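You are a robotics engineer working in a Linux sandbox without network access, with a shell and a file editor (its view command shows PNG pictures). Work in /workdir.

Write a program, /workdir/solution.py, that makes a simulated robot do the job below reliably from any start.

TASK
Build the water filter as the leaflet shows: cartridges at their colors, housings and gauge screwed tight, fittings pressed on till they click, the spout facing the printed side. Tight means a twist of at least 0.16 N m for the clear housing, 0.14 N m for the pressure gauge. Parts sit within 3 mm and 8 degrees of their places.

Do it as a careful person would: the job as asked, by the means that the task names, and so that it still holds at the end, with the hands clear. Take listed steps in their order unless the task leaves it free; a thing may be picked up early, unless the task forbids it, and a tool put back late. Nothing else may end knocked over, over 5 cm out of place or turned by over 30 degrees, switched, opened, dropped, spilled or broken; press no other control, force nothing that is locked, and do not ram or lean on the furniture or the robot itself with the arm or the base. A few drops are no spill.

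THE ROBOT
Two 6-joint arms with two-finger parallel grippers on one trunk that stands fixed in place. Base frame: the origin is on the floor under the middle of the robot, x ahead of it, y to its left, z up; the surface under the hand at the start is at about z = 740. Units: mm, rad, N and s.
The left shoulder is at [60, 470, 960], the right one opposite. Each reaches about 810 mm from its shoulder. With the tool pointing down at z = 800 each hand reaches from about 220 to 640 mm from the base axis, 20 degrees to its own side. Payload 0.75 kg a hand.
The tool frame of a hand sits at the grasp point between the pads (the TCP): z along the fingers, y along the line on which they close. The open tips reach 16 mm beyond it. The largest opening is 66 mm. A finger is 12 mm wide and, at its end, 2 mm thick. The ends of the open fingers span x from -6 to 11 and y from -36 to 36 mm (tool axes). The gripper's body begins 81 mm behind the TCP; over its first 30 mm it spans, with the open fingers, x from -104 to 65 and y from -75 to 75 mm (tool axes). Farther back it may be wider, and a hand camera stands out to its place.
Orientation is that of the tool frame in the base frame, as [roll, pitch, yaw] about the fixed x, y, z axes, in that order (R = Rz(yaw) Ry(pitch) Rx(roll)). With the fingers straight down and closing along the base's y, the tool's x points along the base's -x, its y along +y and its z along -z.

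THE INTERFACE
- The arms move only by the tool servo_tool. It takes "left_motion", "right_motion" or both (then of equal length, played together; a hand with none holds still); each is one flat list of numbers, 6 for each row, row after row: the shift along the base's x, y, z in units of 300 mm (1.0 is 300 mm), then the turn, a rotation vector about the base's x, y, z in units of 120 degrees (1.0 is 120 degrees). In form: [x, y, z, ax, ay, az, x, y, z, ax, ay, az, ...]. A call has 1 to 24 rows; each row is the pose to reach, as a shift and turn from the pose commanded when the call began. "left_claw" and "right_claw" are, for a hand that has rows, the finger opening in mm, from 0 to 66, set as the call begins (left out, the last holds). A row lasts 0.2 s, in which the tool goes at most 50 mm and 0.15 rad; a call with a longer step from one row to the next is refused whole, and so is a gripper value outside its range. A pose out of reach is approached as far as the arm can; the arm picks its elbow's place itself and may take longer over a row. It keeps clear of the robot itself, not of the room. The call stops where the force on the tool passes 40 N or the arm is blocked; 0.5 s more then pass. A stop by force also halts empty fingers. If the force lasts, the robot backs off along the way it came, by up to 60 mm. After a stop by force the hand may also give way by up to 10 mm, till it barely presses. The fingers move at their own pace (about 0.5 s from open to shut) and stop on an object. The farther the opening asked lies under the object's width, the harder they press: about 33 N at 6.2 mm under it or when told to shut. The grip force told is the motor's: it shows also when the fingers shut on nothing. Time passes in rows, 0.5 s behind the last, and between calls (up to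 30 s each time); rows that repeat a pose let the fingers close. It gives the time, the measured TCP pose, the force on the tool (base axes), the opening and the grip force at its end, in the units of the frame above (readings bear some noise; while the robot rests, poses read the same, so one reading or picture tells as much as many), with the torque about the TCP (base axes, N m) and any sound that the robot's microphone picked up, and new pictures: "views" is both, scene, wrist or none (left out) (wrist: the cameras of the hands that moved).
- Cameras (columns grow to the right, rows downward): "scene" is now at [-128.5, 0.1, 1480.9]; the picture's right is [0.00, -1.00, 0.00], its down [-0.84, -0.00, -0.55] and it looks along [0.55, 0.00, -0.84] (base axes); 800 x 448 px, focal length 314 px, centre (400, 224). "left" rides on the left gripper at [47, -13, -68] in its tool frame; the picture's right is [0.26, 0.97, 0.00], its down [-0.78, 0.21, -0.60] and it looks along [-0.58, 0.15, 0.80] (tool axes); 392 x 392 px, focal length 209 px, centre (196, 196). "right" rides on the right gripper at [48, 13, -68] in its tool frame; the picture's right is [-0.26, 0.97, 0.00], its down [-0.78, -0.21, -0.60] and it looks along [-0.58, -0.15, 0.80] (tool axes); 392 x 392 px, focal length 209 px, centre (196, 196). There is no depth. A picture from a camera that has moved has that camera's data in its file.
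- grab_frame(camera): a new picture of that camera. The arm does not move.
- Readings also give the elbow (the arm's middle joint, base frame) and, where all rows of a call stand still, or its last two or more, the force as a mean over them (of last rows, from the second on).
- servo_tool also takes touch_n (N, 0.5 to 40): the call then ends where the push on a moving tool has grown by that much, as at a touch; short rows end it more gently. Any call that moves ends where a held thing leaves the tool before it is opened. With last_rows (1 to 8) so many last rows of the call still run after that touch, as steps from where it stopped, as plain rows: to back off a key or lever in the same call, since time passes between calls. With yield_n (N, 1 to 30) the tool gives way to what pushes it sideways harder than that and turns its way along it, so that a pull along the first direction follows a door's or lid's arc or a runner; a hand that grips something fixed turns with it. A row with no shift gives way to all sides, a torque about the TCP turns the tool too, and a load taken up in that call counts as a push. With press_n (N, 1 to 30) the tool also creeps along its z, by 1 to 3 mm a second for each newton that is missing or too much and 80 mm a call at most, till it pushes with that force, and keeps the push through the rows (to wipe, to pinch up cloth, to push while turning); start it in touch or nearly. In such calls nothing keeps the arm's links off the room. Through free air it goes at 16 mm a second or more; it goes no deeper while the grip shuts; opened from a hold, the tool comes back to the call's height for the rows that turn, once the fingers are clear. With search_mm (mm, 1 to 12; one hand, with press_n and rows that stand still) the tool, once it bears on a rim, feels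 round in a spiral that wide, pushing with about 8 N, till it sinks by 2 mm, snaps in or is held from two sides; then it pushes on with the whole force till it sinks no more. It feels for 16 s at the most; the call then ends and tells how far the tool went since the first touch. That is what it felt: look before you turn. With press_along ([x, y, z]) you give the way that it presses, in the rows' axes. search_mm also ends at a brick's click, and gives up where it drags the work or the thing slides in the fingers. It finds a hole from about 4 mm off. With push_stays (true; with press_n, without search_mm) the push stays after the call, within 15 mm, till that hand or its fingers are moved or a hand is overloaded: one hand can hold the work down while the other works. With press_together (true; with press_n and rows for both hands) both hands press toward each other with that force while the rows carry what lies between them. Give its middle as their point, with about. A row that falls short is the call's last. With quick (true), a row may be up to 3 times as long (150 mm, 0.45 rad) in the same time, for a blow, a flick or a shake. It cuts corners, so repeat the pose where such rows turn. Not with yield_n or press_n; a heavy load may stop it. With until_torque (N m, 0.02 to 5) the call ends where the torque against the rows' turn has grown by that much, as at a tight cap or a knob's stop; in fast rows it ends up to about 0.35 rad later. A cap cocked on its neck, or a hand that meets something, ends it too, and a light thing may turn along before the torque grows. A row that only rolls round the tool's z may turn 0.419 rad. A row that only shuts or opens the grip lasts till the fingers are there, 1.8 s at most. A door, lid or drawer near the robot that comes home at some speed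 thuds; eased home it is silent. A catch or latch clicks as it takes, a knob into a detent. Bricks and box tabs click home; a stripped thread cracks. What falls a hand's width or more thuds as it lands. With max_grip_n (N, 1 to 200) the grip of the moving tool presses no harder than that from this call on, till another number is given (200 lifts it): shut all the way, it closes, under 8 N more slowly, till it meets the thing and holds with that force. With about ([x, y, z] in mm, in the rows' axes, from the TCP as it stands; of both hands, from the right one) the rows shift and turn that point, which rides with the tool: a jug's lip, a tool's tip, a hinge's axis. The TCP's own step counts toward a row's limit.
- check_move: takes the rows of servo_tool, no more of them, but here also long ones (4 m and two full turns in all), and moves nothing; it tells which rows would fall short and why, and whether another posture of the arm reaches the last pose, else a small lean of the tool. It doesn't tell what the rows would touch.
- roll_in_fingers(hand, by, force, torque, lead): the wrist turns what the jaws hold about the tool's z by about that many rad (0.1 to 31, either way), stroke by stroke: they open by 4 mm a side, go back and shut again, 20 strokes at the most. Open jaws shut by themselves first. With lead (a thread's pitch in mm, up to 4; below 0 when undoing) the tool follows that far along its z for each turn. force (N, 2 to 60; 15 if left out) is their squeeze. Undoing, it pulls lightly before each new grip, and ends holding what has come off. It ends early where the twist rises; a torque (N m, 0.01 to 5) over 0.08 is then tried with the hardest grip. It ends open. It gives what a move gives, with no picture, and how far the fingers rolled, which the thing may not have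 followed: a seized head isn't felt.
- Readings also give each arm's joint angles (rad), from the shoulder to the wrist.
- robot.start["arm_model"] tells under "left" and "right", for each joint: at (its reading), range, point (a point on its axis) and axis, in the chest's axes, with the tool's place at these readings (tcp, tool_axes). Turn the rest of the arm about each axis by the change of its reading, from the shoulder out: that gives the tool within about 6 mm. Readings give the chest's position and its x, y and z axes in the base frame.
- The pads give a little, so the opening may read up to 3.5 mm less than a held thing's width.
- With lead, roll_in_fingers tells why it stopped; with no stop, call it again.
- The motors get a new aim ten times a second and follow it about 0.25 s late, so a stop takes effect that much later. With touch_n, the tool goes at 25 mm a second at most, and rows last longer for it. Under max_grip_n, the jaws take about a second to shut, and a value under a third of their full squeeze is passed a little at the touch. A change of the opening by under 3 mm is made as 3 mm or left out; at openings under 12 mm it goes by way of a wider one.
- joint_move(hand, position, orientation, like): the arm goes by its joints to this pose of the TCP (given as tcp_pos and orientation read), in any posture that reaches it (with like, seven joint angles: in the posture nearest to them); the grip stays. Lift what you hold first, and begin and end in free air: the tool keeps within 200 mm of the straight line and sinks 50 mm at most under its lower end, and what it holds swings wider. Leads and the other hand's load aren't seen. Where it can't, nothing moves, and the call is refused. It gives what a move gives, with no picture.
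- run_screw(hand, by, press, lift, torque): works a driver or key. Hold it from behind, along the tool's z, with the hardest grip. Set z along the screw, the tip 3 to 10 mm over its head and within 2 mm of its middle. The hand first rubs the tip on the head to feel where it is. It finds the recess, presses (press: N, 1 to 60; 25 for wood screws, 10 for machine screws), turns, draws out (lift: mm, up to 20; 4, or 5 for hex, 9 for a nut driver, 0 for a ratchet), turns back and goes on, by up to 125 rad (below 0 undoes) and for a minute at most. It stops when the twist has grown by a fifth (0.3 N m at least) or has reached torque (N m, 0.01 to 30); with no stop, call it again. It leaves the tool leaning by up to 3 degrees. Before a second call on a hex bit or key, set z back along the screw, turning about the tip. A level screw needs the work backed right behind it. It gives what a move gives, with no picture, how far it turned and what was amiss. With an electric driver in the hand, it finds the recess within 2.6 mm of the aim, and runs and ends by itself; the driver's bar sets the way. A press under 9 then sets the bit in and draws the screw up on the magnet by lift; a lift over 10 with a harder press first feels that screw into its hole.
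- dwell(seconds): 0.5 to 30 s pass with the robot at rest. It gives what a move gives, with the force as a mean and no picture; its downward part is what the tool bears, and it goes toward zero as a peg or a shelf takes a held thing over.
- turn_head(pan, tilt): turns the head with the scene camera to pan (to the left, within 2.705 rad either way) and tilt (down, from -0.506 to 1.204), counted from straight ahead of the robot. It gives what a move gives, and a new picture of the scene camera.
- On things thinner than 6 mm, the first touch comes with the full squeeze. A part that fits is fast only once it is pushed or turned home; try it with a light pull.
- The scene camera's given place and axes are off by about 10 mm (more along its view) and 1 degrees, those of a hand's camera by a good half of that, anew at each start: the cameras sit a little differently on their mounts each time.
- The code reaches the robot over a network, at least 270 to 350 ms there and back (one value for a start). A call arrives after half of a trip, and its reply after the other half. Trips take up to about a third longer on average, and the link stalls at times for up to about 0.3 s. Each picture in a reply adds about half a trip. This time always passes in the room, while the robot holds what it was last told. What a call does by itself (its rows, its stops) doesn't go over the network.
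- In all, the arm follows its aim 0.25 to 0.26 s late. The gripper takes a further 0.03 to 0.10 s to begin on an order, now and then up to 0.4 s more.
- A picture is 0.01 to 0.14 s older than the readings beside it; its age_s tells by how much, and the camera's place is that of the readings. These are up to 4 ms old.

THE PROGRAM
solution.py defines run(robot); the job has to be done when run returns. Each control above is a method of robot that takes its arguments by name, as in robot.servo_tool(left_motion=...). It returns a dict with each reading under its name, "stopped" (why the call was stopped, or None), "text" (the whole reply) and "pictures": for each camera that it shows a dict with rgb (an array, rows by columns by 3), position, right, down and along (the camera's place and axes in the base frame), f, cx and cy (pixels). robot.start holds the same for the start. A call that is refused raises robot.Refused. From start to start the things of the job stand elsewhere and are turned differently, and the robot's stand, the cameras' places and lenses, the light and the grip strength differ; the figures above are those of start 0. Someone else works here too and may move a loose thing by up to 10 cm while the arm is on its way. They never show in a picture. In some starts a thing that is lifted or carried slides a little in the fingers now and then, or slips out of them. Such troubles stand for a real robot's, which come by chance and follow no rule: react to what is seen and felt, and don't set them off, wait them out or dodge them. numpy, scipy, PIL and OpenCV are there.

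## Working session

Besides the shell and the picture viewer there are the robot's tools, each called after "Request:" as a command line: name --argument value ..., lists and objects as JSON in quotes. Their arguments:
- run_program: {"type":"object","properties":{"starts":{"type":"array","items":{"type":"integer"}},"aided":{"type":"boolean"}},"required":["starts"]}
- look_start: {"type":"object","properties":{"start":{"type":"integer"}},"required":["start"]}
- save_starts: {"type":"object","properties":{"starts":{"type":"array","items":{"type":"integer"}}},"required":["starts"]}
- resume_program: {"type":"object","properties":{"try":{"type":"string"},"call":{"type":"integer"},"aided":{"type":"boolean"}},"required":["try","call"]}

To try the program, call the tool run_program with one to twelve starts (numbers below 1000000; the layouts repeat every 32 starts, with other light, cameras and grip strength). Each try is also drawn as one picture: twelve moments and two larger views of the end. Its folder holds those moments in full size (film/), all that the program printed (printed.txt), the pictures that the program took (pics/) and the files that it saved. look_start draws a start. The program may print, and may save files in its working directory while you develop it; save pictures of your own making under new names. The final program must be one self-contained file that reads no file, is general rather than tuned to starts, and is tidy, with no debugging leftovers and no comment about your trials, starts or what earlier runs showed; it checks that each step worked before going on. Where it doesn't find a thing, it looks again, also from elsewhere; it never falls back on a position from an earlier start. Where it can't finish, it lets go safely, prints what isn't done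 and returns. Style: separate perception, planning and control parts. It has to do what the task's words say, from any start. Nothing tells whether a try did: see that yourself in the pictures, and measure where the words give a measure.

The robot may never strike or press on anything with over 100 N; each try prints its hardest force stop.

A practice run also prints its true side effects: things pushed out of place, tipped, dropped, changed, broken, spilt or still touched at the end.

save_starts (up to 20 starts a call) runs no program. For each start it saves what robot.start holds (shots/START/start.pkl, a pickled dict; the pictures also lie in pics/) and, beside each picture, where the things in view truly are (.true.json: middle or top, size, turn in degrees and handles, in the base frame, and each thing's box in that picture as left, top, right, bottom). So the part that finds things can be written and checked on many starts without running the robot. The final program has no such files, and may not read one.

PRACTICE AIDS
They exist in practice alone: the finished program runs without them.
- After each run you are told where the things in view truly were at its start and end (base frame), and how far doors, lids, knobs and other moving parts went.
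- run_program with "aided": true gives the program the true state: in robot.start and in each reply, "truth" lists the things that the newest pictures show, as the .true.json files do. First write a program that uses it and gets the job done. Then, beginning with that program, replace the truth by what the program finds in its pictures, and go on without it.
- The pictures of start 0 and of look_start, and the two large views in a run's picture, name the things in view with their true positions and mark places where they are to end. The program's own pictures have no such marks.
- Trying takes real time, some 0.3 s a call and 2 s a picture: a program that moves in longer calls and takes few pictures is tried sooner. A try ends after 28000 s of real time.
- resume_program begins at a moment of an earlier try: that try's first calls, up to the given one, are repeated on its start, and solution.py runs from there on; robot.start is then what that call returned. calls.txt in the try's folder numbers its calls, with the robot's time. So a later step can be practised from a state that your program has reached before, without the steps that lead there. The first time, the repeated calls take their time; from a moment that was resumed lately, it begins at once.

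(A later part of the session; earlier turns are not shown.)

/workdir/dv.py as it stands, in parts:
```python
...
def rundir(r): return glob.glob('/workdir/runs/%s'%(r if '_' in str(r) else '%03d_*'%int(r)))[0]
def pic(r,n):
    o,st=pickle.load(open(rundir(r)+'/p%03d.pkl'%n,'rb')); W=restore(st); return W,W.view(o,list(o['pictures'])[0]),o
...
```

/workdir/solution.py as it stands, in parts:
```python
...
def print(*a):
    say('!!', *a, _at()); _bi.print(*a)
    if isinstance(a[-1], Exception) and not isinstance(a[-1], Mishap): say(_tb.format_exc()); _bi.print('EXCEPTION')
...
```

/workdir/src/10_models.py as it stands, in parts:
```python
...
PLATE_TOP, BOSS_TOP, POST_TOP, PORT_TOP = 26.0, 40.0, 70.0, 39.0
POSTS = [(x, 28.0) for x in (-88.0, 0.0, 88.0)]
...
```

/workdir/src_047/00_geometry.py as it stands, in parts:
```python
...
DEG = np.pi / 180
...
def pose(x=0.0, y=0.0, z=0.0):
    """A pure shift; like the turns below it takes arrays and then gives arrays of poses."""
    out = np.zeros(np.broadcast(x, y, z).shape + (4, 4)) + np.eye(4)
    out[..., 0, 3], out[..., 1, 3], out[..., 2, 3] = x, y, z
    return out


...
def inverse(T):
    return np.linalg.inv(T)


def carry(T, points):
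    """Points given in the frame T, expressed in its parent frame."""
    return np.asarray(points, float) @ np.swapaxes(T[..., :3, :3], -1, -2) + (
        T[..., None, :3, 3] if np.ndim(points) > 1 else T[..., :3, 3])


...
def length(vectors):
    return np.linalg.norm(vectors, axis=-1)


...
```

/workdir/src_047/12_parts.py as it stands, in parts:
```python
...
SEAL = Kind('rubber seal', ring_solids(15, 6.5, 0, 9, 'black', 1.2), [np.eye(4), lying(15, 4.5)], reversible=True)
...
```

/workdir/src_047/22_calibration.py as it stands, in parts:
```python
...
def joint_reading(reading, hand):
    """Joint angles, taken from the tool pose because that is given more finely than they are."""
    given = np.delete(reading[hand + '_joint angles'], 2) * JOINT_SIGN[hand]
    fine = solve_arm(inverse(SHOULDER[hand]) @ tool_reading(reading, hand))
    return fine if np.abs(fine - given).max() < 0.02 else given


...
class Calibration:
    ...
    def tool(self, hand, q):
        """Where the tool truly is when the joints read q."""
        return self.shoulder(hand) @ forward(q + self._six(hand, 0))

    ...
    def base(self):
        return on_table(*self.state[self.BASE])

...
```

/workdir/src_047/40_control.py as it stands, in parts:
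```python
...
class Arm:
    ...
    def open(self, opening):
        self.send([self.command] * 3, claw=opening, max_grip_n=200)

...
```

```bash
cd /workdir && for s in 92 88; do n=$(grep -n 'Mishap: the rubber' runs/047_start$s/t.txt | head -1 | cut -d: -f1); echo == $s; sed -n "$((n-(s==92?42:22))),$((n+3))p" runs/047_start$s/t.txt | cut -c1-200; done
```

```text
== 92
    refine p66 rubber seal r5 ok share 0.72 n66 [576.3 431.3] rest 0 est-true [-0.9  1.1  0.5] tilt 0/0
    glide left -0.5 [ 0.5  0.6  0.5  0.1 -0.1  0.1] F 0.3 [503 p66 1060s]
    gripped w 27.8 err [-1.   0.3  0.8  0.   0.   0.1] q [ -2.  55.  62.  -6.  70. -43.] [504 p66 1063s]
    base p67 share 0.97 n328 moved [-0.  0.  0.] est-true [-3.9  2.4] 0.4
    held p67 rubber seal share 0.96 n80 [ 0.3  0.1  0.5 -0.  -0.3 -0.1] est-true [ 0.4 -0.  -0.2] tilt 0/0
    enter left 0.3 [ 0.4 -0.3  3.7 -0.3  0.1  0.1] F 1.0 q [-61.  47.  64.   1.  79.  -0.] [516 p67 1082s]
    glide left -0.0 [-0.3 -0.1  0.  -0.1 -0.2 -0.2] F 0.2 [519 p67 1085s]
    base p68 share 0.97 n302 moved [ 0.2 -0.   0.1] est-true [-3.9  2.5] 0.5
    held p68 rubber seal share 0.97 n76 [-0.3 -0.2  0.8  0.  -0.3  0.2] est-true [ 0.  -0.2  0.2] tilt 0/0
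STEP rubber seal of stage 2 part   [523 p68 1090s]
    base p69 share 0.95 n387 moved [-0.2 -0.1 -0. ] est-true [-3.8  2.3] 0.4
    measure p69 rubber seal ok share 0.99 n72 [-0.  -0.5  0.2 -0.2  0.2  0. ] est-true [-0.5 -0.2 -0.3] tilt 0/0
    sits True [524 p69 1091s]
STEP rubber seal of stage 3    [524 p69 1091s]
    base p70 share 0.99 n183 moved [ 0.1  0.1 -0.1] est-true [-3.9  2.4] 0.4
    refine p71 rubber seal r2 ok share 0.86 n72 [368.7 285.4] rest 0 est-true [-1.5  0.1  0.5] tilt 0/0
    refine p71 white cartridge r2 ok share 1.00 n105 [447.5 249.8] rest 0 est-true [0.3 0.5 0. ] tilt 0/0
  pick rubber seal left cost 0.4 grasp 8 w 30 lean 10>10 to [306.5 129.2] rest None [530 p71 1101s]
    refine p72 rubber seal r5 ok share 0.82 n75 [368.7 285.4] rest 0 est-true [-1.5  0.1  0.5] tilt 0/0
    glide left 0.2 [-1.8  0.7 -0.2  0.1  0.1 -0.1] F -1.7 [535 p72 1106s]
    gripped w 27.2 err [ 1.1 -0.6  0.2 -0.1 -0.1  0.1] q [-32.  23. 126.   2.  21.  -1.] [539 p72 1112s]
    base p73 share 0.99 n340 moved [ 0. -0. -0.] est-true [-3.9  2.4] 0.3
    held p73 rubber seal share 0.94 n77 [-0.4  0.1  0.7 -0.  -0.3  0.1] est-true [ 0.1 -0.3  0.7] tilt 0/0
    enter left 4.1 [-0.9  1.1 -0.1  0.2  0.1 -0.1] F 4.4 q [-54.  21. 109.  -0.  39.   8.] [551 p73 1131s]
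    base p74 share 0.96 n337 moved [ 0.1  0.2 -0. ] est-true [-4.   2.5] 0.3
    held p74 rubber seal share 0.91 n74 [-0.   0.1  0.  -0.1  0.1  0. ] est-true [-0.7 -0.3  0.3] tilt 2/0
    enter left 3.1 [-0.9  0.4  0.9 -0.   0.3 -0.2] F 4.6 q [-54.  21. 110.   0.  39.   7.] [571 p74 1154s]
    base p75 share 0.97 n335 moved [ 0.  -0.1 -0. ] est-true [-3.9  2.5] 0.3
    held p75 rubber seal share 0.95 n79 [-0.3 -0.3  0.5 -0.   0.   0.1] est-true [-0.1 -0.  -0. ] tilt 2/1
    enter left 4.5 [-0.7  1.6 -0.5  0.4  0.1 -0. ] F 6.1 q [-54.  21. 110.  -1.  39.   8.] [582 p75 1170s]
    base p76 share 0.97 n339 moved [-0.1  0.1  0. ] est-true [-4.   2.4] 0.3
    held p76 rubber seal share 0.90 n75 [ 0.   0.  -0.   0.   0.4 -0.1] est-true [-0.8  0.3  0. ] tilt 3/0
    enter left 5.2 [-0.6  2.  -1.2  0.5  0.1  0.1] F 5.1 q [-54.  21. 110.  -1.  38.   9.] [595 p76 1185s]
    base p77 share 0.97 n347 moved [-0.1 -0.4  0.1] est-true [-3.5  2.3] 0.4
    held p77 rubber seal share 0.97 n77 [-0.9 -0.1  0.9 -0.   3.8  0.3] est-true [-0.8  0.6  0.5] tilt 4/3
    enter left 4.2 [-0.5  0.2 -0.2  0.   0.2 -0.5] F 6.3 q [-54.  19. 113.  -1.  32.   9.] [609 p77 1204s]
    base p78 share 0.97 n342 moved [0.3 0.3 0. ] est-true [-3.8  2.5] 0.4
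    held p78 rubber seal share 0.96 n73 [ 0.  -0.   0.1 -0.1  0.2  0.1] est-true [-1.   0.9  1. ] tilt 1/0
    enter left 5.7 [-0.4  1.8 -1.7  0.3  0.2 -0.1] F 7.0 q [-54.  19. 114.  -1.  32.   9.] [623 p78 1222s]
    base p79 share 0.97 n348 moved [ 0.  -0.1 -0.1] est-true [-3.7  2.5] 0.4
    held p79 rubber seal share 0.94 n63 [ 0.2  0.  -0.1 -0.   0.3  0. ] est-true [-0.6  0.8  0.8] tilt 2/0
    enter left 6.2 [-1.4  1.8 -2.2  0.7  0.4 -0.1] F 4.2 q [-54.  19. 114.  -2.  31.  10.] [644 p79 1244s]
!! Mishap: the rubber seal of stage 3 does not go on [645 p79 1246s]
STEP rubber seal of stage 3    [650 p79 1253s]
    base p80 share 0.97 n179 moved [-0.1  0.2 -0. ] est-true [-3.9  2.5] 0.4
    discover p80 [('rubber seal', None)]
== 88
  pick rubber seal left cost 0.3 grasp 8 w 30 lean 10>10 to [364.3  99.6] rest None [551 p75 1113s]
    refine p76 rubber seal r5 ok share 0.89 n75 [326.7 275.4] rest 0 est-true [-0.3  1.3  0.5] tilt 0/0
    glide left -0.5 [ 0.3 -0.5  0.5 -0.2 -0.2  0.1] F 1.0 [558 p76 1118s]
    gripped w 28.0 err [ 1.5 -0.1  1.1 -0.1 -0.1  0.3] q [-40.  22. 127.  17.  31. -85.] [559 p76 1122s]
    base p77 share 0.98 n209 moved [ 0.3  0.4 -0. ] est-true [3.  0.8] -0.2
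    held p77 rubber seal share 0.85 n41 [ 0.5 -0.  -1.5 -0.1 -3.1 -0.1] est-true [ 0.4 -0.8 -1.1] tilt 0/3
    enter left 0.4 [ 1.5 -1.7  3.6 -0.3 -0.3  0.1] F 3.7 q [-49.  31.  92.  -2.  53.   3.] [580 p77 1151s]
    glide left 4.3 [ 0.2 -0.1 -4.3 -0.1 -0.3  0.2] F 5.9 [582 p77 1155s]
    base p78 share 0.96 n194 moved [-0.1 -0.5  0.1] est-true [3.4 0.5] -0.1
    held p78 rubber seal share 0.93 n43 [ 0.4 -0.   2.4  0.1 -7.2 -0.3] est-true [-0.5 -0.4 -0. ] tilt 15/7
STEP rubber seal of stage 3 part   [586 p78 1166s]
    base p79 share 0.90 n273 moved [-0.2  0.3 -0.1] est-true [3.1 0.4] -0.2
    measure p79 rubber seal FAIL share 0.06 n4 [ 0. -0.  0.  0.  0.  0.] est-true [  0.1  -0.7 -21.5] tilt 14/0
    sits False [587 p79 1167s]
    base p80 share 0.89 n257 moved [ 0.1 -0.3  0. ] est-true [3.3 0.4] -0.1
    measure p80 rubber seal FAIL share 0.09 n3 [-0.  0.  0.  0.  0.  0.] est-true [  0.   -0.7 -21.5] tilt 14/0
    sits False [589 p80 1171s]
    base p81 share 0.96 n404 moved [ 0.6 -0.2 -0. ] est-true [3.7 0.9] -0.2
    measure p81 rubber seal FAIL share 0.03 n1 [ 0. -0.  0.  0.  0. -0.] est-true [  0.   -0.7 -21.5] tilt 14/0
    sits False [592 p81 1177s]
    askew p81 rubber seal share 0.90 n70 [364.2 100.3 805.5] est-true [-0.5 -0.6 -0.5] tilt 14/14
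    identify rubber seal True None [592 p81 1180s]
!! Mishap: the rubber seal of stage 3 does not sit well [592 p81 1180s]
STEP rubber seal of stage 3    [598 p81 1187s]
    base p82 share 0.99 n168 moved [-0.6  0.1 -0. ] est-true [3.4 0.4] -0.2
    measure p83 rubber seal ok share 0.90 n63 [ 0.3 -0.2 -1.9  0.1 -0.   0.2] est-true [ 0.  -0.8 -2.3] tilt 14/14
```

```bash
cd /workdir && cat > t110.py <<'E'
from dv import *
r,n,a,b=sys.argv[1],*map(int,sys.argv[2:5])
W,v,o=pic(r,n); hand=list(o['pictures'])[0]
q=joint_reading(o,hand); tool=W.calibration.tool(hand,q)
th=min([t for t in W.parts if t.kind is SEAL and t.pose is not None],key=lambda t:length(carry(t.pose,t.kind.middle)-tool[:3,3]))
held=inverse(tool)@th.pose
post=min([carry(W.base.pose,(*p,POST_TOP)) for p in POSTS],key=lambda p:length(p-th.pose[:3,3]))
for l in open(rundir(r)+'/c.txt'):
    f=l.split(); k=int(f[0])
    if a<=k<=b:
        x=np.array(f[2:],float); c,q=x[:6],x[6:12]
        T=W.calibration.tool(hand,q*DEG)@held
        print(k,'mouth-post',T[:3,3]-post,'tilt %.1f'%(np.arccos(T[2,2])/DEG),'lead',c-q,'F',x[12:15])
E
python3 t110.py 047_start92 74 541 596; grep -n "SEAL" src/12_parts.py src/10_models.py
```

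```text
541 mouth-post [ 0.39  2.21 13.67] tilt 0.2 lead [-0.14 -0.08  0.01 -0.38 -0.51  0.23] F [ 1.9 -1.1  4.9]
542 mouth-post [-1.19  0.75  8.38] tilt 0.0 lead [-0.13 -0.14 -0.99 -0.27  0.03 -0.15] F [-5.2  8.8  3.4]
543 mouth-post [-0.41  0.57  2.3 ] tilt 0.2 lead [ 0.17 -0.19 -0.12  0.02 -0.34 -0.01] F [-0.6 -2.4  5. ]
544 mouth-post [ 1.06 -0.38  1.16] tilt 0.3 lead [ 0.14 -0.36 -0.07 -0.01 -0.27 -0.04] F [ 2.1 -1.8  3.7]
545 mouth-post [ 1.27 -1.14  0.86] tilt 0.5 lead [-0.16 -0.43  0.03 -0.07 -0.21 -0.12] F [-3.2  4.4  1.7]
546 mouth-post [ 0.97 -1.24  0.76] tilt 0.5 lead [-0.18 -0.43  0.07  0.08 -0.19 -0.07] F [-0.5  1.5  2.1]
547 mouth-post [ 0.78 -1.01  0.45] tilt 0.4 lead [-0.18 -0.44  0.09  0.08 -0.18  0.06] F [ 1.9 -3.7  3.8]
548 mouth-post [ 0.78 -0.61 -0.05] tilt 0.4 lead [-0.22 -0.46 -0.48  0.09 -0.06  0.01] F [-5.7  9.  -0.3]
549 mouth-post [ 0.65 -0.93 -2.14] tilt 0.2 lead [-0.15 -0.38 -0.3   0.02 -0.08  0.12] F [-1.4  3.6  3.5]
550 mouth-post [ 0.79 -0.96 -2.24] tilt 0.3 lead [-0.17  0.04 -0.39  0.06  0.1   0.08] F [-0.7  1.6  7.4]
551 mouth-post [ 0.75 -0.83 -2.43] tilt 0.2 lead [-0.17  0.25 -0.32  0.03 -0.03  0.09] F [-4.4  8.   8.2]
552 mouth-post [ 1.26 -1.5  12.78] tilt 0.1 lead [ 0.05 -2.38 -0.42  0.05 -0.07  0.01] F [ 1.   0.4 -8. ]
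553 mouth-post [ 1.46 -1.8  13.29] tilt 0.1 lead [ 0.05 -2.38 -0.3   0.05 -0.19  0.01] F [ 0.  -0.6 -8.2]
554 mouth-post [ 0.59 -0.4  10.96] tilt 0.3 lead [-0.3  -1.32  0.22  0.29 -0.42 -0.4 ] F [ 4.7 -5.1  0.8]
555 mouth-post [0.02 0.24 1.47] tilt 0.1 lead [-0.2  -0.37  0.16  0.01 -0.29 -0.08] F [ 2.4 -2.4  4.7]
556 mouth-post [-0.37 -0.26  0.97] tilt 0.1 lead [-0.13 -0.46  0.25 -0.02 -0.67  0.03] F [1.3 0.  4.6]
557 mouth-post [ 0.78 -1.4   0.63] tilt 0.6 lead [ 0.08 -0.46  0.16  0.29 -0.31 -0.29] F [ 1.1 -2.6  4.4]
558 mouth-post [ 0.07 -0.29 -0.27] tilt 0.5 lead [ 0.07 -0.4  -0.07  0.28 -0.11 -0.29] F [ 2.3 -2.8  4.5]
559 mouth-post [-0.17 -0.4  -0.56] tilt 0.5 lead [ 0.05 -0.46 -0.28  0.46 -0.35 -0.45] F [-3.2  4.1  3. ]
560 mouth-post [ 1.4  -1.35 -0.49] tilt 0.9 lead [ 0.04 -0.5  -0.31  0.32  0.02 -0.49] F [ 1.1 -1.6  2.9]
561 mouth-post [ 1.17  0.27 -1.19] tilt 0.7 lead [-0.16 -0.48 -0.2  -0.04  0.3   0.07] F [-1.2  3.4  2. ]
562 mouth-post [-0.31 -0.11 -1.27] tilt 0.5 lead [-0.16 -0.52 -0.24 -0.08  0.05 -0.16] F [-1.2  3.9  1.1]
563 mouth-post [-0.84 -0.35 -1.37] tilt 0.4 lead [ 0.18 -0.52 -0.6   0.06 -0.22 -0.12] F [-4.8  5.8  0.4]
564 mouth-post [ 0.4  -0.29 -1.08] tilt 0.5 lead [ 0.26 -0.58 -0.53 -0.15 -0.41  0.25] F [-6.   6.5  1.5]
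565 mouth-post [ 1.21 -0.34 -0.88] tilt 0.6 lead [ 0.14 -0.57 -0.29 -0.04 -0.34  0.16] F [-2.7  2.1  2.1]
566 mouth-post [ 0.33 -1.06 -0.88] tilt 0.6 lead [-0.04 -0.56 -0.05 -0.18  0.14  0.15] F [ 2.8 -1.9  3.5]
567 mouth-post [-0.26 -0.7  -1.36] tilt 0.5 lead [ 0.11 -0.59 -0.01  0.18  0.2  -0.22] F [ 1.8 -3.5  1.6]
568 mouth-post [-0.21  0.87 -1.94] tilt 0.2 lead [ 0.13 -0.59 -0.44  0.18  0.12 -0.23] F [-4.2  5.2 -0.3]
569 mouth-post [ 0.23  0.55 -1.45] tilt 0.3 lead [-0.07 -0.62 -0.51 -0.12 -0.42  0.08] F [-4.6  8.9  1.1]
570 mouth-post [ 0.48  0.04 -3.37] tilt 0.4 lead [-0.04 -0.28 -0.56 -0.14  0.01  0.23] F [-7.1 11.1  3.7]
571 mouth-post [ 0.52 -0.14 -3.37] tilt 0.5 lead [ 0.02 -0.03 -0.53 -0.31  0.01  0.32] F [-6.3  8.8  7.9]
572 mouth-post [ 2.48 -1.52 14.21] tilt 0.9 lead [-0.04 -2.18 -0.45 -0.02  0.29 -0.33] F [ 1.3 -1.6 -8.1]
573 mouth-post [ 2.58 -1.71 14.51] tilt 0.8 lead [-0.04 -2.18 -0.39 -0.02  0.21 -0.32] F [ 2.2 -2.3 -7.1]
574 mouth-post [0.43 0.58 8.87] tilt 0.1 lead [ 0.23 -0.24  0.11 -0.37 -0.41  0.65] F [ 1.5 -1.4  5.6]
575 mouth-post [-0.36  0.11  1.59] tilt 0.1 lead [-0.07 -0.33  0.22 -0.11 -0.57  0.24] F [ 1.2 -1.7  5.4]
576 mouth-post [ 0.85 -0.19  0.05] tilt 0.5 lead [ 0.12 -0.38 -0.11  0.05 -0.15 -0.01] F [-0.5 -0.7  3.4]
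577 mouth-post [ 1.14 -0.75  0.04] tilt 0.6 lead [-0.18 -0.42 -0.45 -0.01 -0.33 -0.28] F [-5.8  8.1  2.4]
578 mouth-post [ 1.25 -1.14  0.05] tilt 0.6 lead [-0.15 -0.48 -0.19 -0.02 -0.37 -0.25] F [0.2 1.7 2.8]
579 mouth-post [ 0.61 -1.68 -1.55] tilt 0.6 lead [-0.1  -0.26 -0.23  0.17 -0.15 -0.13] F [-4.7  4.8  0.9]
580 mouth-post [ 0.96 -1.43 -2.16] tilt 0.6 lead [-0.1  -0.06 -0.26  0.01 -0.03 -0.06] F [ 1.6 -0.9  7.8]
581 mouth-post [ 0.96 -1.44 -2.26] tilt 0.6 lead [-0.1   0.19 -0.26  0.01 -0.01 -0.06] F [-4.8  7.   6.7]
582 mouth-post [ 0.85 -1.42 -2.45] tilt 0.5 lead [-0.09  0.42 -0.24 -0.01 -0.05 -0.03] F [-3.9  5.8 10.2]
583 mouth-post [ 0.58 -1.53 13.16] tilt 0.5 lead [ 0.06 -2.1  -0.62  0.17  0.01 -0.3 ] F [ 1.1 -0.3 -8.2]
584 mouth-post [ 0.77 -1.53 13.56] tilt 0.5 lead [ 0.03 -2.07 -0.57  0.17 -0.07 -0.33] F [-0.2 -0.5 -8.5]
585 mouth-post [1.71 1.56 9.42] tilt 0.8 lead [ 0.12  0.12 -0.43  0.07  0.13 -0.05] F [ 0.7 -2.4  5.7]
586 mouth-post [0.74 1.98 6.85] tilt 0.4 lead [-0.1  -0.09 -0.73 -0.07  0.11  0.21] F [-2.5  5.3  3. ]
587 mouth-post [1.05 0.49 7.25] tilt 0.4 lead [-0.16 -0.24 -0.75 -0.04  0.27  0.28] F [-7.3  8.8  0. ]
588 mouth-post [1.81 1.31 1.18] tilt 0.2 lead [ 0.06 -0.3   0.06 -0.11 -0.48  0.07] F [ 1.3 -3.   4.6]
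589 mouth-post [ 2.52 -0.56  0.94] tilt 0.8 lead [-0.24 -0.35  0.03  0.03 -0.46 -0.12] F [ 1.1 -0.9  4.8]
590 mouth-post [ 1.98 -1.1  -0.17] tilt 1.0 lead [-0.24 -0.42 -0.1   0.25 -0.24 -0.27] F [0.8 1.  3.3]
591 mouth-post [ 1.7  -0.98 -0.38] tilt 1.0 lead [-0.18 -0.41 -0.4   0.14 -0.17 -0.13] F [-6.5  9.9  0.4]
592 mouth-post [ 1.81 -1.18 -0.27] tilt 1.0 lead [-0.18 -0.42 -0.26  0.26 -0.34 -0.24] F [-4.7  7.9  0.8]
593 mouth-post [ 1.81 -1.48 -0.67] tilt 1.0 lead [-0.15 -0.1  -0.22  0.25 -0.3  -0.21] F [-0.6  0.1  4.6]
594 mouth-post [ 2.05 -2.   -1.48] tilt 1.1 lead [-0.14  0.04 -0.22  0.28 -0.05 -0.22] F [ 1.3 -1.1  8.1]
595 mouth-post [ 1.93 -1.97 -1.77] tilt 1.0 lead [-0.12  0.23 -0.15  0.24 -0.16 -0.17] F [-6.1  9.   8.5]
596 mouth-post [ 2.37 -2.62 12.64] tilt 0.9 lead [ 0.06 -2.32 -0.33  0.05 -0.17 -0.21] F [-0.3  0.3 -9.2]
src/12_parts.py:100:SEAL = Kind('rubber seal', ring_solids(15, 6.5, 0, 9, 'black', 1.2), [np.eye(4), lying(15, 4.5)], reversible=True)
src/12_parts.py:125:         *[SEAL] * 3]
src/12_parts.py:193:            + [Place(SEAL, post, POST_TOP - 2, 56, BOSS_TOP) for post in POSTS]
```

```bash
cd /workdir && cat src/00_geometry.py src/10_models.py src/12_parts.py
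```

```text
"""Builds the three-stage water filter with two arms, as its leaflet shows.

The file has five parts: models (shapes and arm kinematics), perception (what is where), planning
(which hand, which grasp, which way), control (moving the soft arms precisely) and the job itself.
Lengths are in mm, angles in rad, forces in N; poses are 4x4 matrices.
"""
from dataclasses import dataclass, field, replace
from functools import cache, cached_property
from itertools import chain, product

import cv2
import numpy as np
from scipy.optimize import nnls
from scipy.spatial import ConvexHull
from scipy.spatial.transform import Rotation

DEG = np.pi / 180
TABLE_Z = 740.0
HANDS = ('left', 'right')


# ======================================================================================== geometry

def pose(x=0.0, y=0.0, z=0.0):
    """A pure shift; like the turns below it takes arrays and then gives arrays of poses."""
    out = np.zeros(np.broadcast(x, y, z).shape + (4, 4)) + np.eye(4)
    out[..., 0, 3], out[..., 1, 3], out[..., 2, 3] = x, y, z
    return out


def _turn(angle, i, j):
    out = np.zeros(np.shape(angle) + (4, 4)) + np.eye(4)
    out[..., i, i] = out[..., j, j] = np.cos(angle)
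    out[..., j, i] = np.sin(angle)
    out[..., i, j] = -out[..., j, i]
    return out


def rot_x(angle):
    return _turn(angle, 1, 2)


def rot_y(angle):
    return _turn(angle, 2, 0)


def rot_z(angle):
    return _turn(angle, 0, 1)


def frame(axes, origin):
    out = np.eye(4)
    out[:3, :3], out[:3, 3] = axes, origin
    return out


def inverse(T):
    return np.linalg.inv(T)


def carry(T, points):
    """Points given in the frame T, expressed in its parent frame."""
    return np.asarray(points, float) @ np.swapaxes(T[..., :3, :3], -1, -2) + (
        T[..., None, :3, 3] if np.ndim(points) > 1 else T[..., :3, 3])


def rotation_vector(R):
    return Rotation.from_matrix(R[:3, :3]).as_rotvec()


def twist(six):
    """The pose with the given shift and rotation vector."""
    return frame(cv2.Rodrigues(np.array(six[3:], float))[0], six[:3])


def between(A, B):
    """Shift and rotation vector that lead from A to B, in the axes of A."""
    step = inverse(A) @ B
    return np.r_[step[:3, 3], rotation_vector(step)]


def blend(A, B, share):
    return A @ twist(between(A, B) * share)


def raised(T, height):
    return pose(z=height) @ T


def backed(T, distance):
    return T @ pose(z=-distance)


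def on_table(x, y, yaw=0.0):
    return pose(x, y, TABLE_Z) @ rot_z(yaw)


def heading(T):
    return np.arctan2(T[..., 1, 0], T[..., 0, 0])


def length(vectors):
    return np.linalg.norm(vectors, axis=-1)


def spread(shift, turn):
    """Covariance of a small pose error from its deviations in mm and in degrees."""
    return np.diag(np.r_[np.ones(3) * shift, np.ones(3) * turn * DEG] ** 2)


def covariance_at(T, covariance):
    """A pose's covariance as it shows in the frame T that is fixed to it."""
    R = T[:3, :3].T
    A = np.block([[R, R @ np.cross(T[:3, 3], np.eye(3))], [0 * R, R]])
    return A @ covariance @ A.T


# ========================================================================================== models

SHOULDER = {'left': pose(60, 470, 960), 'right': pose(60, -470, 960)}
JOINT_SIGN = {'left': np.array([-1, 1, 1, -1, 1, -1]), 'right': np.ones(6)}
JOINT_LOW = np.array([-3.054, -1.815, 0.035, -3.054, -1.832, -3.054])
JOINT_HIGH = np.array([3.054, 1.2217, 3.106, 3.054, 2.199, 3.054])
ELBOW_OFFSET, LINK, HAND_LENGTH = 60.0, 300.0, 200.0
MAX_OPENING = 66.0


def links(q):
    """Frames of the six links and of the tool, seen from the shoulder."""
    q = np.moveaxis(np.asarray(q), -1, 0)
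    waist = rot_z(q[0])
    upper = waist @ rot_y(q[1])
    fore = upper @ pose(ELBOW_OFFSET, 0, LINK) @ rot_y(q[2])
    roll = fore @ pose(z=LINK) @ rot_z(q[3])
    pitch = roll @ rot_y(q[4])
    hand = pitch @ rot_z(q[5])
    return waist, upper, fore, roll, pitch, hand, hand @ pose(z=HAND_LENGTH)


def forward(q):
    return links(q)[-1]


def solve_arm(T):
    """Joint angles (elbow up, wrist bent down) for tool poses seen from the shoulder; NaN out of reach."""
    wrist = T[..., :3, 3] - HAND_LENGTH * T[..., :3, 2]
    upper, offset = np.hypot(ELBOW_OFFSET, LINK), np.arctan2(ELBOW_OFFSET, LINK)
    cosine = (length(wrist) ** 2 - upper ** 2 - LINK ** 2) / (2 * upper * LINK)
    bend = np.arccos(np.where(np.abs(cosine) <= 1, cosine, np.nan))
    q1 = np.arctan2(wrist[..., 1], wrist[..., 0])
    q2 = (np.arctan2(length(wrist[..., :2]), wrist[..., 2]) - offset
          - np.arctan2(LINK * np.sin(bend), upper + LINK * np.cos(bend)))
    q3 = bend + offset
    M = rot_y(-q2 - q3) @ rot_z(-q1) @ T
    return np.stack([q1, q2, q3, np.arctan2(M[..., 1, 2], M[..., 0, 2]), np.arccos(np.clip(M[..., 2, 2], -1, 1)),
                     np.arctan2(M[..., 2, 1], -M[..., 2, 0])], -1)


def joint_axes(q):
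    frames = links(q)
    axes = np.array([F[:3, k] for F, k in zip(frames, (2, 1, 1, 2, 1, 2))])
    return axes, np.array([F[:3, 3] for F in frames[:6]]), frames


def jacobian(q, point=(0, 0, 0)):
    """Shift of a point of the tool, and turn of the tool, for each joint's motion."""
    axes, origins, frames = joint_axes(q)
    return np.vstack([np.cross(axes, carry(frames[-1], point) - origins).T, axes.T])


def gravity_torques(q):
    axes, origins, frames = joint_axes(q)
    torques = np.zeros(6)
    for kg, link, centre in ((0.79, 1, (20, 0, 227)), (0.74, 2, (0, 0, 186)), (0.115, 4, (0, 0, 45)),
                             (0.75, 5, (-10, 0, 100))):
        moments = np.cross(carry(frames[link], centre) - origins, (0, 0, -9.81e-3 * kg))
        torques[:link + 1] += (axes * moments).sum(1)[:link + 1]
    return torques


@dataclass(eq=False)
class Solid:
    """A convex piece of a thing. Only sharp ones have an outline that can be measured."""
    vertices: np.ndarray
    material: str
    sharp: bool = True

    @cached_property
    def planes(self):
        return np.unique(ConvexHull(self.vertices).equations.round(5), axis=0)

    @cached_property
    def axis(self):
        """The direction in which it is longest."""
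        return np.linalg.svd(self.vertices - self.vertices.mean(0), full_matrices=False)[2][0]

    def moved(self, T):
        return Solid(carry(T, self.vertices), self.material, self.sharp)


def box(xs, ys, zs, material, sharp=True):
    return Solid(np.array(list(product(xs, ys, zs)), float), material, sharp)


def drum(radius, bottom, top, material, chamfer=0.0, x=0.0, y=0.0, sharp=True, sides=32):
    """An upright cylinder whose upper edge may be chamfered."""
    rings = [(bottom, radius), (top - chamfer, radius)] + [(top, radius - chamfer)] * (chamfer > 0)
    angles = np.arange(sides) * 2 * np.pi / sides
    scale = 2 / (1 + np.cos(np.pi / sides))
    return Solid(np.array([(x + scale * r * np.cos(a), y + scale * r * np.sin(a), z) for z, r in rings for a in angles]),
                 material, sharp)


def rod(radius, start, end, material, chamfer=0.0):
    """A cylinder between two points (x, z) of the xz plane."""
    step = np.subtract(end, start)
    upright = drum(radius, 0, length(step), material, chamfer, sides=16)
    return upright.moved(pose(start[0], 0, start[1]) @ rot_y(np.arctan2(*step)))


def surface_points(solids, gap):
    """Points all over the solids, about `gap` apart; corners come first."""
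    points = [solid.vertices for solid in solids]
    for solid in solids:
        for corners in solid.vertices[ConvexHull(solid.vertices).simplices]:
            n = int(np.ptp(corners, axis=0).max() / gap * 1.5) + 1
            points.append(np.array([(i, j, n - i - j) for i in range(n + 1) for j in range(n + 1 - i)]) @ corners / n)
    points = np.vstack(points)
    return points[np.unique(np.round(points / gap), axis=0, return_index=True)[1]]


def finger_solids(opening):
    """The ends of both fingers in the tool frame, and masks for their upper parts."""
    tip = [(8.5, 0, 16.4), (-1.3, 0, 16.4), (8.5, 1.8, 16.4), (-1.3, 2, 16.4), (13, 2, -8), (-9.3, 2.2, -8),
           (13, 11, -8), (-9.3, 11, -8), (18.7, 4, -32), (-18.3, 4.6, -32), (18.7, 22, -32), (-18.3, 19, -32)]
    root = [(x, y, z) for xs, ys, z in (((-20, 22), (3, 22), -24), ((-32, 34), (4.5, 32), -44), ((-30, 32), (5.5, 34), -62))
            for x in xs for y in ys]
    return [Solid((np.array(corners) + (0, opening / 2, 0)) * (1, side, 1), material, material != 'mask')
            for corners, material in ((tip, 'black'), (root, 'mask')) for side in (-1, 1)]


HAND_BODY = [box((-36, 30), (-78, 78), (-110, -70), 'mask'), box((-114, -36), (-24, 24), (-150, -92), 'mask'),
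             drum(15, -27, 27, 'mask', sides=12).moved(pose(50, 0, -82) @ rot_x(np.pi / 2)),
             drum(38, -245, -110, 'mask', sides=8)]
TCP = np.zeros(3)
PAD = np.array([3.6, 0, 11.0])
FINGERTIP = np.array([3.6, 0, 16.4])

PLATE_TOP, BOSS_TOP, POST_TOP, PORT_TOP = 26.0, 40.0, 70.0, 39.0
POSTS = [(x, 28.0) for x in (-88.0, 0.0, 88.0)]
PORTS = [(x, -44.0) for x in (-124.0, -62.0, 0.0, 62.0, 124.0)]


def base_solids():
    plate = [(0, 0, PLATE_TOP - 11.5) + np.multiply(signs, (148, 66, 9.5) + 2 * axis)
             for signs in product((-1, 1), repeat=3) for axis in np.eye(3)]
    return ([Solid(np.array(plate), 'white')]
            + [box((x - 34, x + 34), (-22, -6), (PLATE_TOP, PLATE_TOP + 0.1), colour)
               for x, colour in ((0, 'black'), (88, 'orange'))]
            + [drum(23, PLATE_TOP, BOSS_TOP, 'white', 0, *post) for post in POSTS]
            + [drum(5.9, BOSS_TOP, POST_TOP, 'grey', 2, *post) for post in POSTS]
            + [drum(4.9, PLATE_TOP, PORT_TOP, 'brass' if k == 1 else 'grey', 1.5, *port) for k, port in enumerate(PORTS)])


def ring_solids(outer, inner, bottom, top, material, bevel=0.0):
    levels = {(bottom, bevel), (bottom + bevel, 0), (top - bevel, 0), (top, bevel)}
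    return [Solid(np.array([(r * np.cos(a), r * np.sin(a), z) for z, inset in sorted(levels)
                            for r, angles in ((outer - inset, arc), (inner + inset, arc[[0, -1]])) for a in angles]), material)
            for arc in (np.arange(12)[:, None] + np.linspace(0, 1, 4)) * 30 * DEG]


HUB_TOP = 28.0


def spout_solids(hub, hub_ends, tube, material):
    arch = [(24.2 * (1 - np.cos(a)), 104.7 + 24.2 * np.sin(a)) for a in np.linspace(0, np.pi, 9)]
    line = [(0, hub_ends[1])] + arch + [(48.4, 94.5)]
    return [drum(hub, *hub_ends, material, 1)] + [rod(tube, a, b, material) for a, b in zip(line, line[1:])]


def lying(height, middle, pitch=0.0, roll=0.0):
    """A part on its side, its axis along x; the point at `middle` on its axis is `height` over the origin."""
    return pose(z=height) @ rot_y(np.pi / 2 + pitch) @ rot_z(np.pi / 2 + roll) @ pose(z=-middle)


def upturned(height):
    return pose(z=height) @ rot_x(np.pi)


@dataclass(eq=False)
class Kind:
    """A sort of thing. Its frame has z up and its origin under its axis, as it sits in the filter.

    `rests` are its poses on the table, upright first; beyond the `usual` number it is in them only after a tumble.
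    `hollow` tells ends apart that have one outline: two radii, and how much darker the first is at least at the open end.
    """
    name: str
    solids: list
    rests: list = field(default_factory=lambda: [np.eye(4)])
    usual: int = 1
    round: bool = True
    least_share: float = 0.55
    gleam: list = None
    hollow: tuple = None
    reversible: bool = False

    def look(self, rest):
        """The solids that show in a picture: of a mirror lying on the table only what reflects the room."""
        return self.gleam if self.gleam and rest else self.solids

    def least_score(self, rest):
        """How well the colours match at the least where the thing really is; a standing mirror looks like the table."""
        return 0.1 if self.gleam and not rest else 0.27

    @cached_property
    def vertices(self):
        return np.vstack([solid.vertices for solid in self.solids])

    @cached_property
    def skin(self):
        return surface_points(self.solids, 10)

    @cached_property
    def height(self):
        return self.vertices[:, 2].max()

    @cached_property
    def radius(self):
        return length(self.vertices[:, :2]).max()

    @cached_property
    def middle(self):
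        return np.array([0, 0, self.height / 2])

    def flipped(self, T):
        """The pose T turned end over end."""
        return T @ upturned(self.height)

    def alike(self, T, count=24):
        """All poses that put this sort of thing into the same space as T does."""
        return T[..., None, :, :] @ rot_z(np.linspace(0, 2 * np.pi, count if self.round else 1, endpoint=False))

    @cached_property
    def turns(self):
        """All turns that make no difference to it."""
        return np.concatenate([self.alike(T) for T in [np.eye(4)] + [self.flipped(np.eye(4))] * self.reversible])

    def yaws(self, rest):
        """The turns on the table that look different."""
        if self.round and abs(rest[2, 2]) > 0.99:
            return np.zeros(1)
        extent = length(carry(rest, self.vertices)[:, :2]).max()
        return np.linspace(0, 2 * np.pi, 4 * int(2 + extent / 9), endpoint=False)


def cartridge(colour):
    return Kind(colour + ' cartridge', [drum(19.8, 0, 90, colour, 1), drum(7, 90, 90.05, 'mask', sharp=False)],
                [np.eye(4), lying(19.8, 45)], reversible=True)


BASE = Kind('filter base', base_solids(), round=False)
SEAL = Kind('rubber seal', ring_solids(15, 6.5, 0, 9, 'black', 1.2), [np.eye(4), lying(15, 4.5)], reversible=True)
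CAP = Kind('blue cap', [drum(23.5, 0, 9, 'blue', 1), drum(11, 9, 17, 'blue')], [np.eye(4), lying(23.5, 4.5), upturned(17)],
           hollow=(18.5, 12.3, 0.12))
CARTRIDGES = [cartridge(colour) for colour in ('white', 'black', 'orange')]
RED_CAP = Kind('red port cap', [drum(10, 0, 19, 'red', 1.5)], [np.eye(4), lying(10, 9.5), upturned(19)], hollow=(2.5, 7, 0.22))
KNOB = Kind('green flow knob', [drum(15.8, 0, 22, 'green', 1.5)], [np.eye(4), lying(15.8, 11), upturned(22)],
            hollow=(2.5, 8, 0.22))
GAUGE = Kind('pressure gauge', [drum(9.7, 0, 18.5, 'brass'), drum(20, 18.5, 32.4, 'black', 1), drum(18, 32.4, 32.5, 'white'),
                                drum(4.8, -0.05, 0, 'black')],
             [np.eye(4), lying(20, 20), lying(17, 18.5, -32 * DEG), upturned(32.5)])
ELBOW = Kind('inlet elbow', [drum(10.6, 0, 29.7, 'grey', 1), rod(7, (0, 20.7), (23.8, 20.7), 'grey', 1.1),
                             rod(5.5, (23.8, 20.7), (27.7, 20.7), 'blue')],
             [np.eye(4), lying(10.6, 15, roll=-9 * DEG), lying(10.6, 15, roll=189 * DEG), upturned(29.7)], usual=3, round=False)
HOUSING = Kind('clear housing', ring_solids(28.8, 26.4, 0, 17.8, 'white')
               + [drum(28, 17.8, 108, 'clear'), drum(28.8, 108, 130.8, 'white', 1.5)],
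               [np.eye(4), lying(28.8, 65.4), upturned(130.8)], usual=2)
SPOUT = Kind('spout', spout_solids(17, (0, HUB_TOP), 4.15, 'mirror'),
             [np.eye(4), lying(13.1, 62, 6.3 * DEG, -3 * DEG), lying(13.1, 62, 6.3 * DEG, 183 * DEG)],
             usual=3, round=False, least_share=0.4, gleam=spout_solids(16, (2, 25), 3.5, 'gleam'))
LEAFLET = Kind('leaflet', [box((0, 3), (-210, 210), zs, material, material != 'mask').moved(rot_y(28 * DEG))
                           for zs, material in (((0, 110), 'white'), ((110, 302), 'mask'))]
               + [box((8, 195), (-210, 210), (0, 3), 'mask', False)], round=False)
TABLE = Kind('table', [box((-360, 360), (-650, 650), (-1, 0), 'wood')], round=False)
PLATFORM = box((-300, 183), (-700, 700), (765, 833), 'mask', False)
PARTS = [CARTRIDGES[2], CARTRIDGES[0], *[HOUSING] * 3, CARTRIDGES[1], *[CAP] * 3, GAUGE, KNOB, RED_CAP, SPOUT, ELBOW,
         *[SEAL] * 3]


@dataclass(eq=False)
class Thing:
    """One real thing and where it is believed to be.

    `rest` tells how it rests on the table (None if it is caught askew); `mount` is its pose on the base once it sits there.
    """
    kind: Kind
    pose: np.ndarray = None
    rest: int = 0
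    doubt: float = 0.0
    mount: np.ndarray = None

    @property
    def spot(self):
        """Its place on the table: the frame that its rest pose is given in."""
        return on_table(*self.pose[:2, 3]) if self.rest is None else self.pose @ inverse(self.kind.rests[self.rest])

    @property
    def pieces(self):
        return [(solid, self.pose) for solid in self.kind.solids]


@dataclass(eq=False)
class Place:
    """Where a part belongs on the base, and how it is fixed there.

    The heights are those of its lower end: where it meets the base, where it is let go, where it lodges by itself.
    """
    kind: Kind
    xy: tuple
    entry: float
    release: float
    lodge: float
    fixing: str = ''
    yaw: float = 0.0
    part: Thing = None
    fixed: bool = False
    seen: bool = False

    @property
    def done(self):
        return self.seen and (self.fixed or not self.fixing)

    @property
    def seat(self):
        return self.mount(PLATE_TOP if self.fixed else self.lodge)

    @property
    def turn_left(self):
        """By how much the part still has to be turned to face the right way."""
        return between(self.part.mount, self.seat)[5]

    def mount(self, z):
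        return pose(*self.xy, z) @ rot_z(self.yaw)

    def __str__(self):
        return self.kind.name + (f' of stage {POSTS.index(self.xy) + 1}' if self.xy in POSTS else '')


def leaflet_steps():
    """The places in the order of the leaflet."""
    return ([Place(ELBOW, PORTS[0], PORT_TOP, 27, 27, 'press', np.pi),
             Place(RED_CAP, PORTS[2], PORT_TOP, 27, 27, 'press'),
             Place(KNOB, PORTS[3], PORT_TOP, 27, 27, 'press'),
             Place(GAUGE, PORTS[1], PORT_TOP, 32, 31, 'screw')]
            + [Place(SEAL, post, POST_TOP - 2, 56, BOSS_TOP) for post in POSTS]
            + [Place(kind, post, POST_TOP, 51, 49) for post, kind in zip(POSTS, CARTRIDGES)]
            + [Place(CAP, post, 139, 135, 133.5) for post in POSTS]
            + [Place(HOUSING, post, 143, 37, 35.5, 'screw') for post in POSTS]
            + [Place(SPOUT, PORTS[4], PORT_TOP, 29, 27, 'press', -np.pi / 2)])
```

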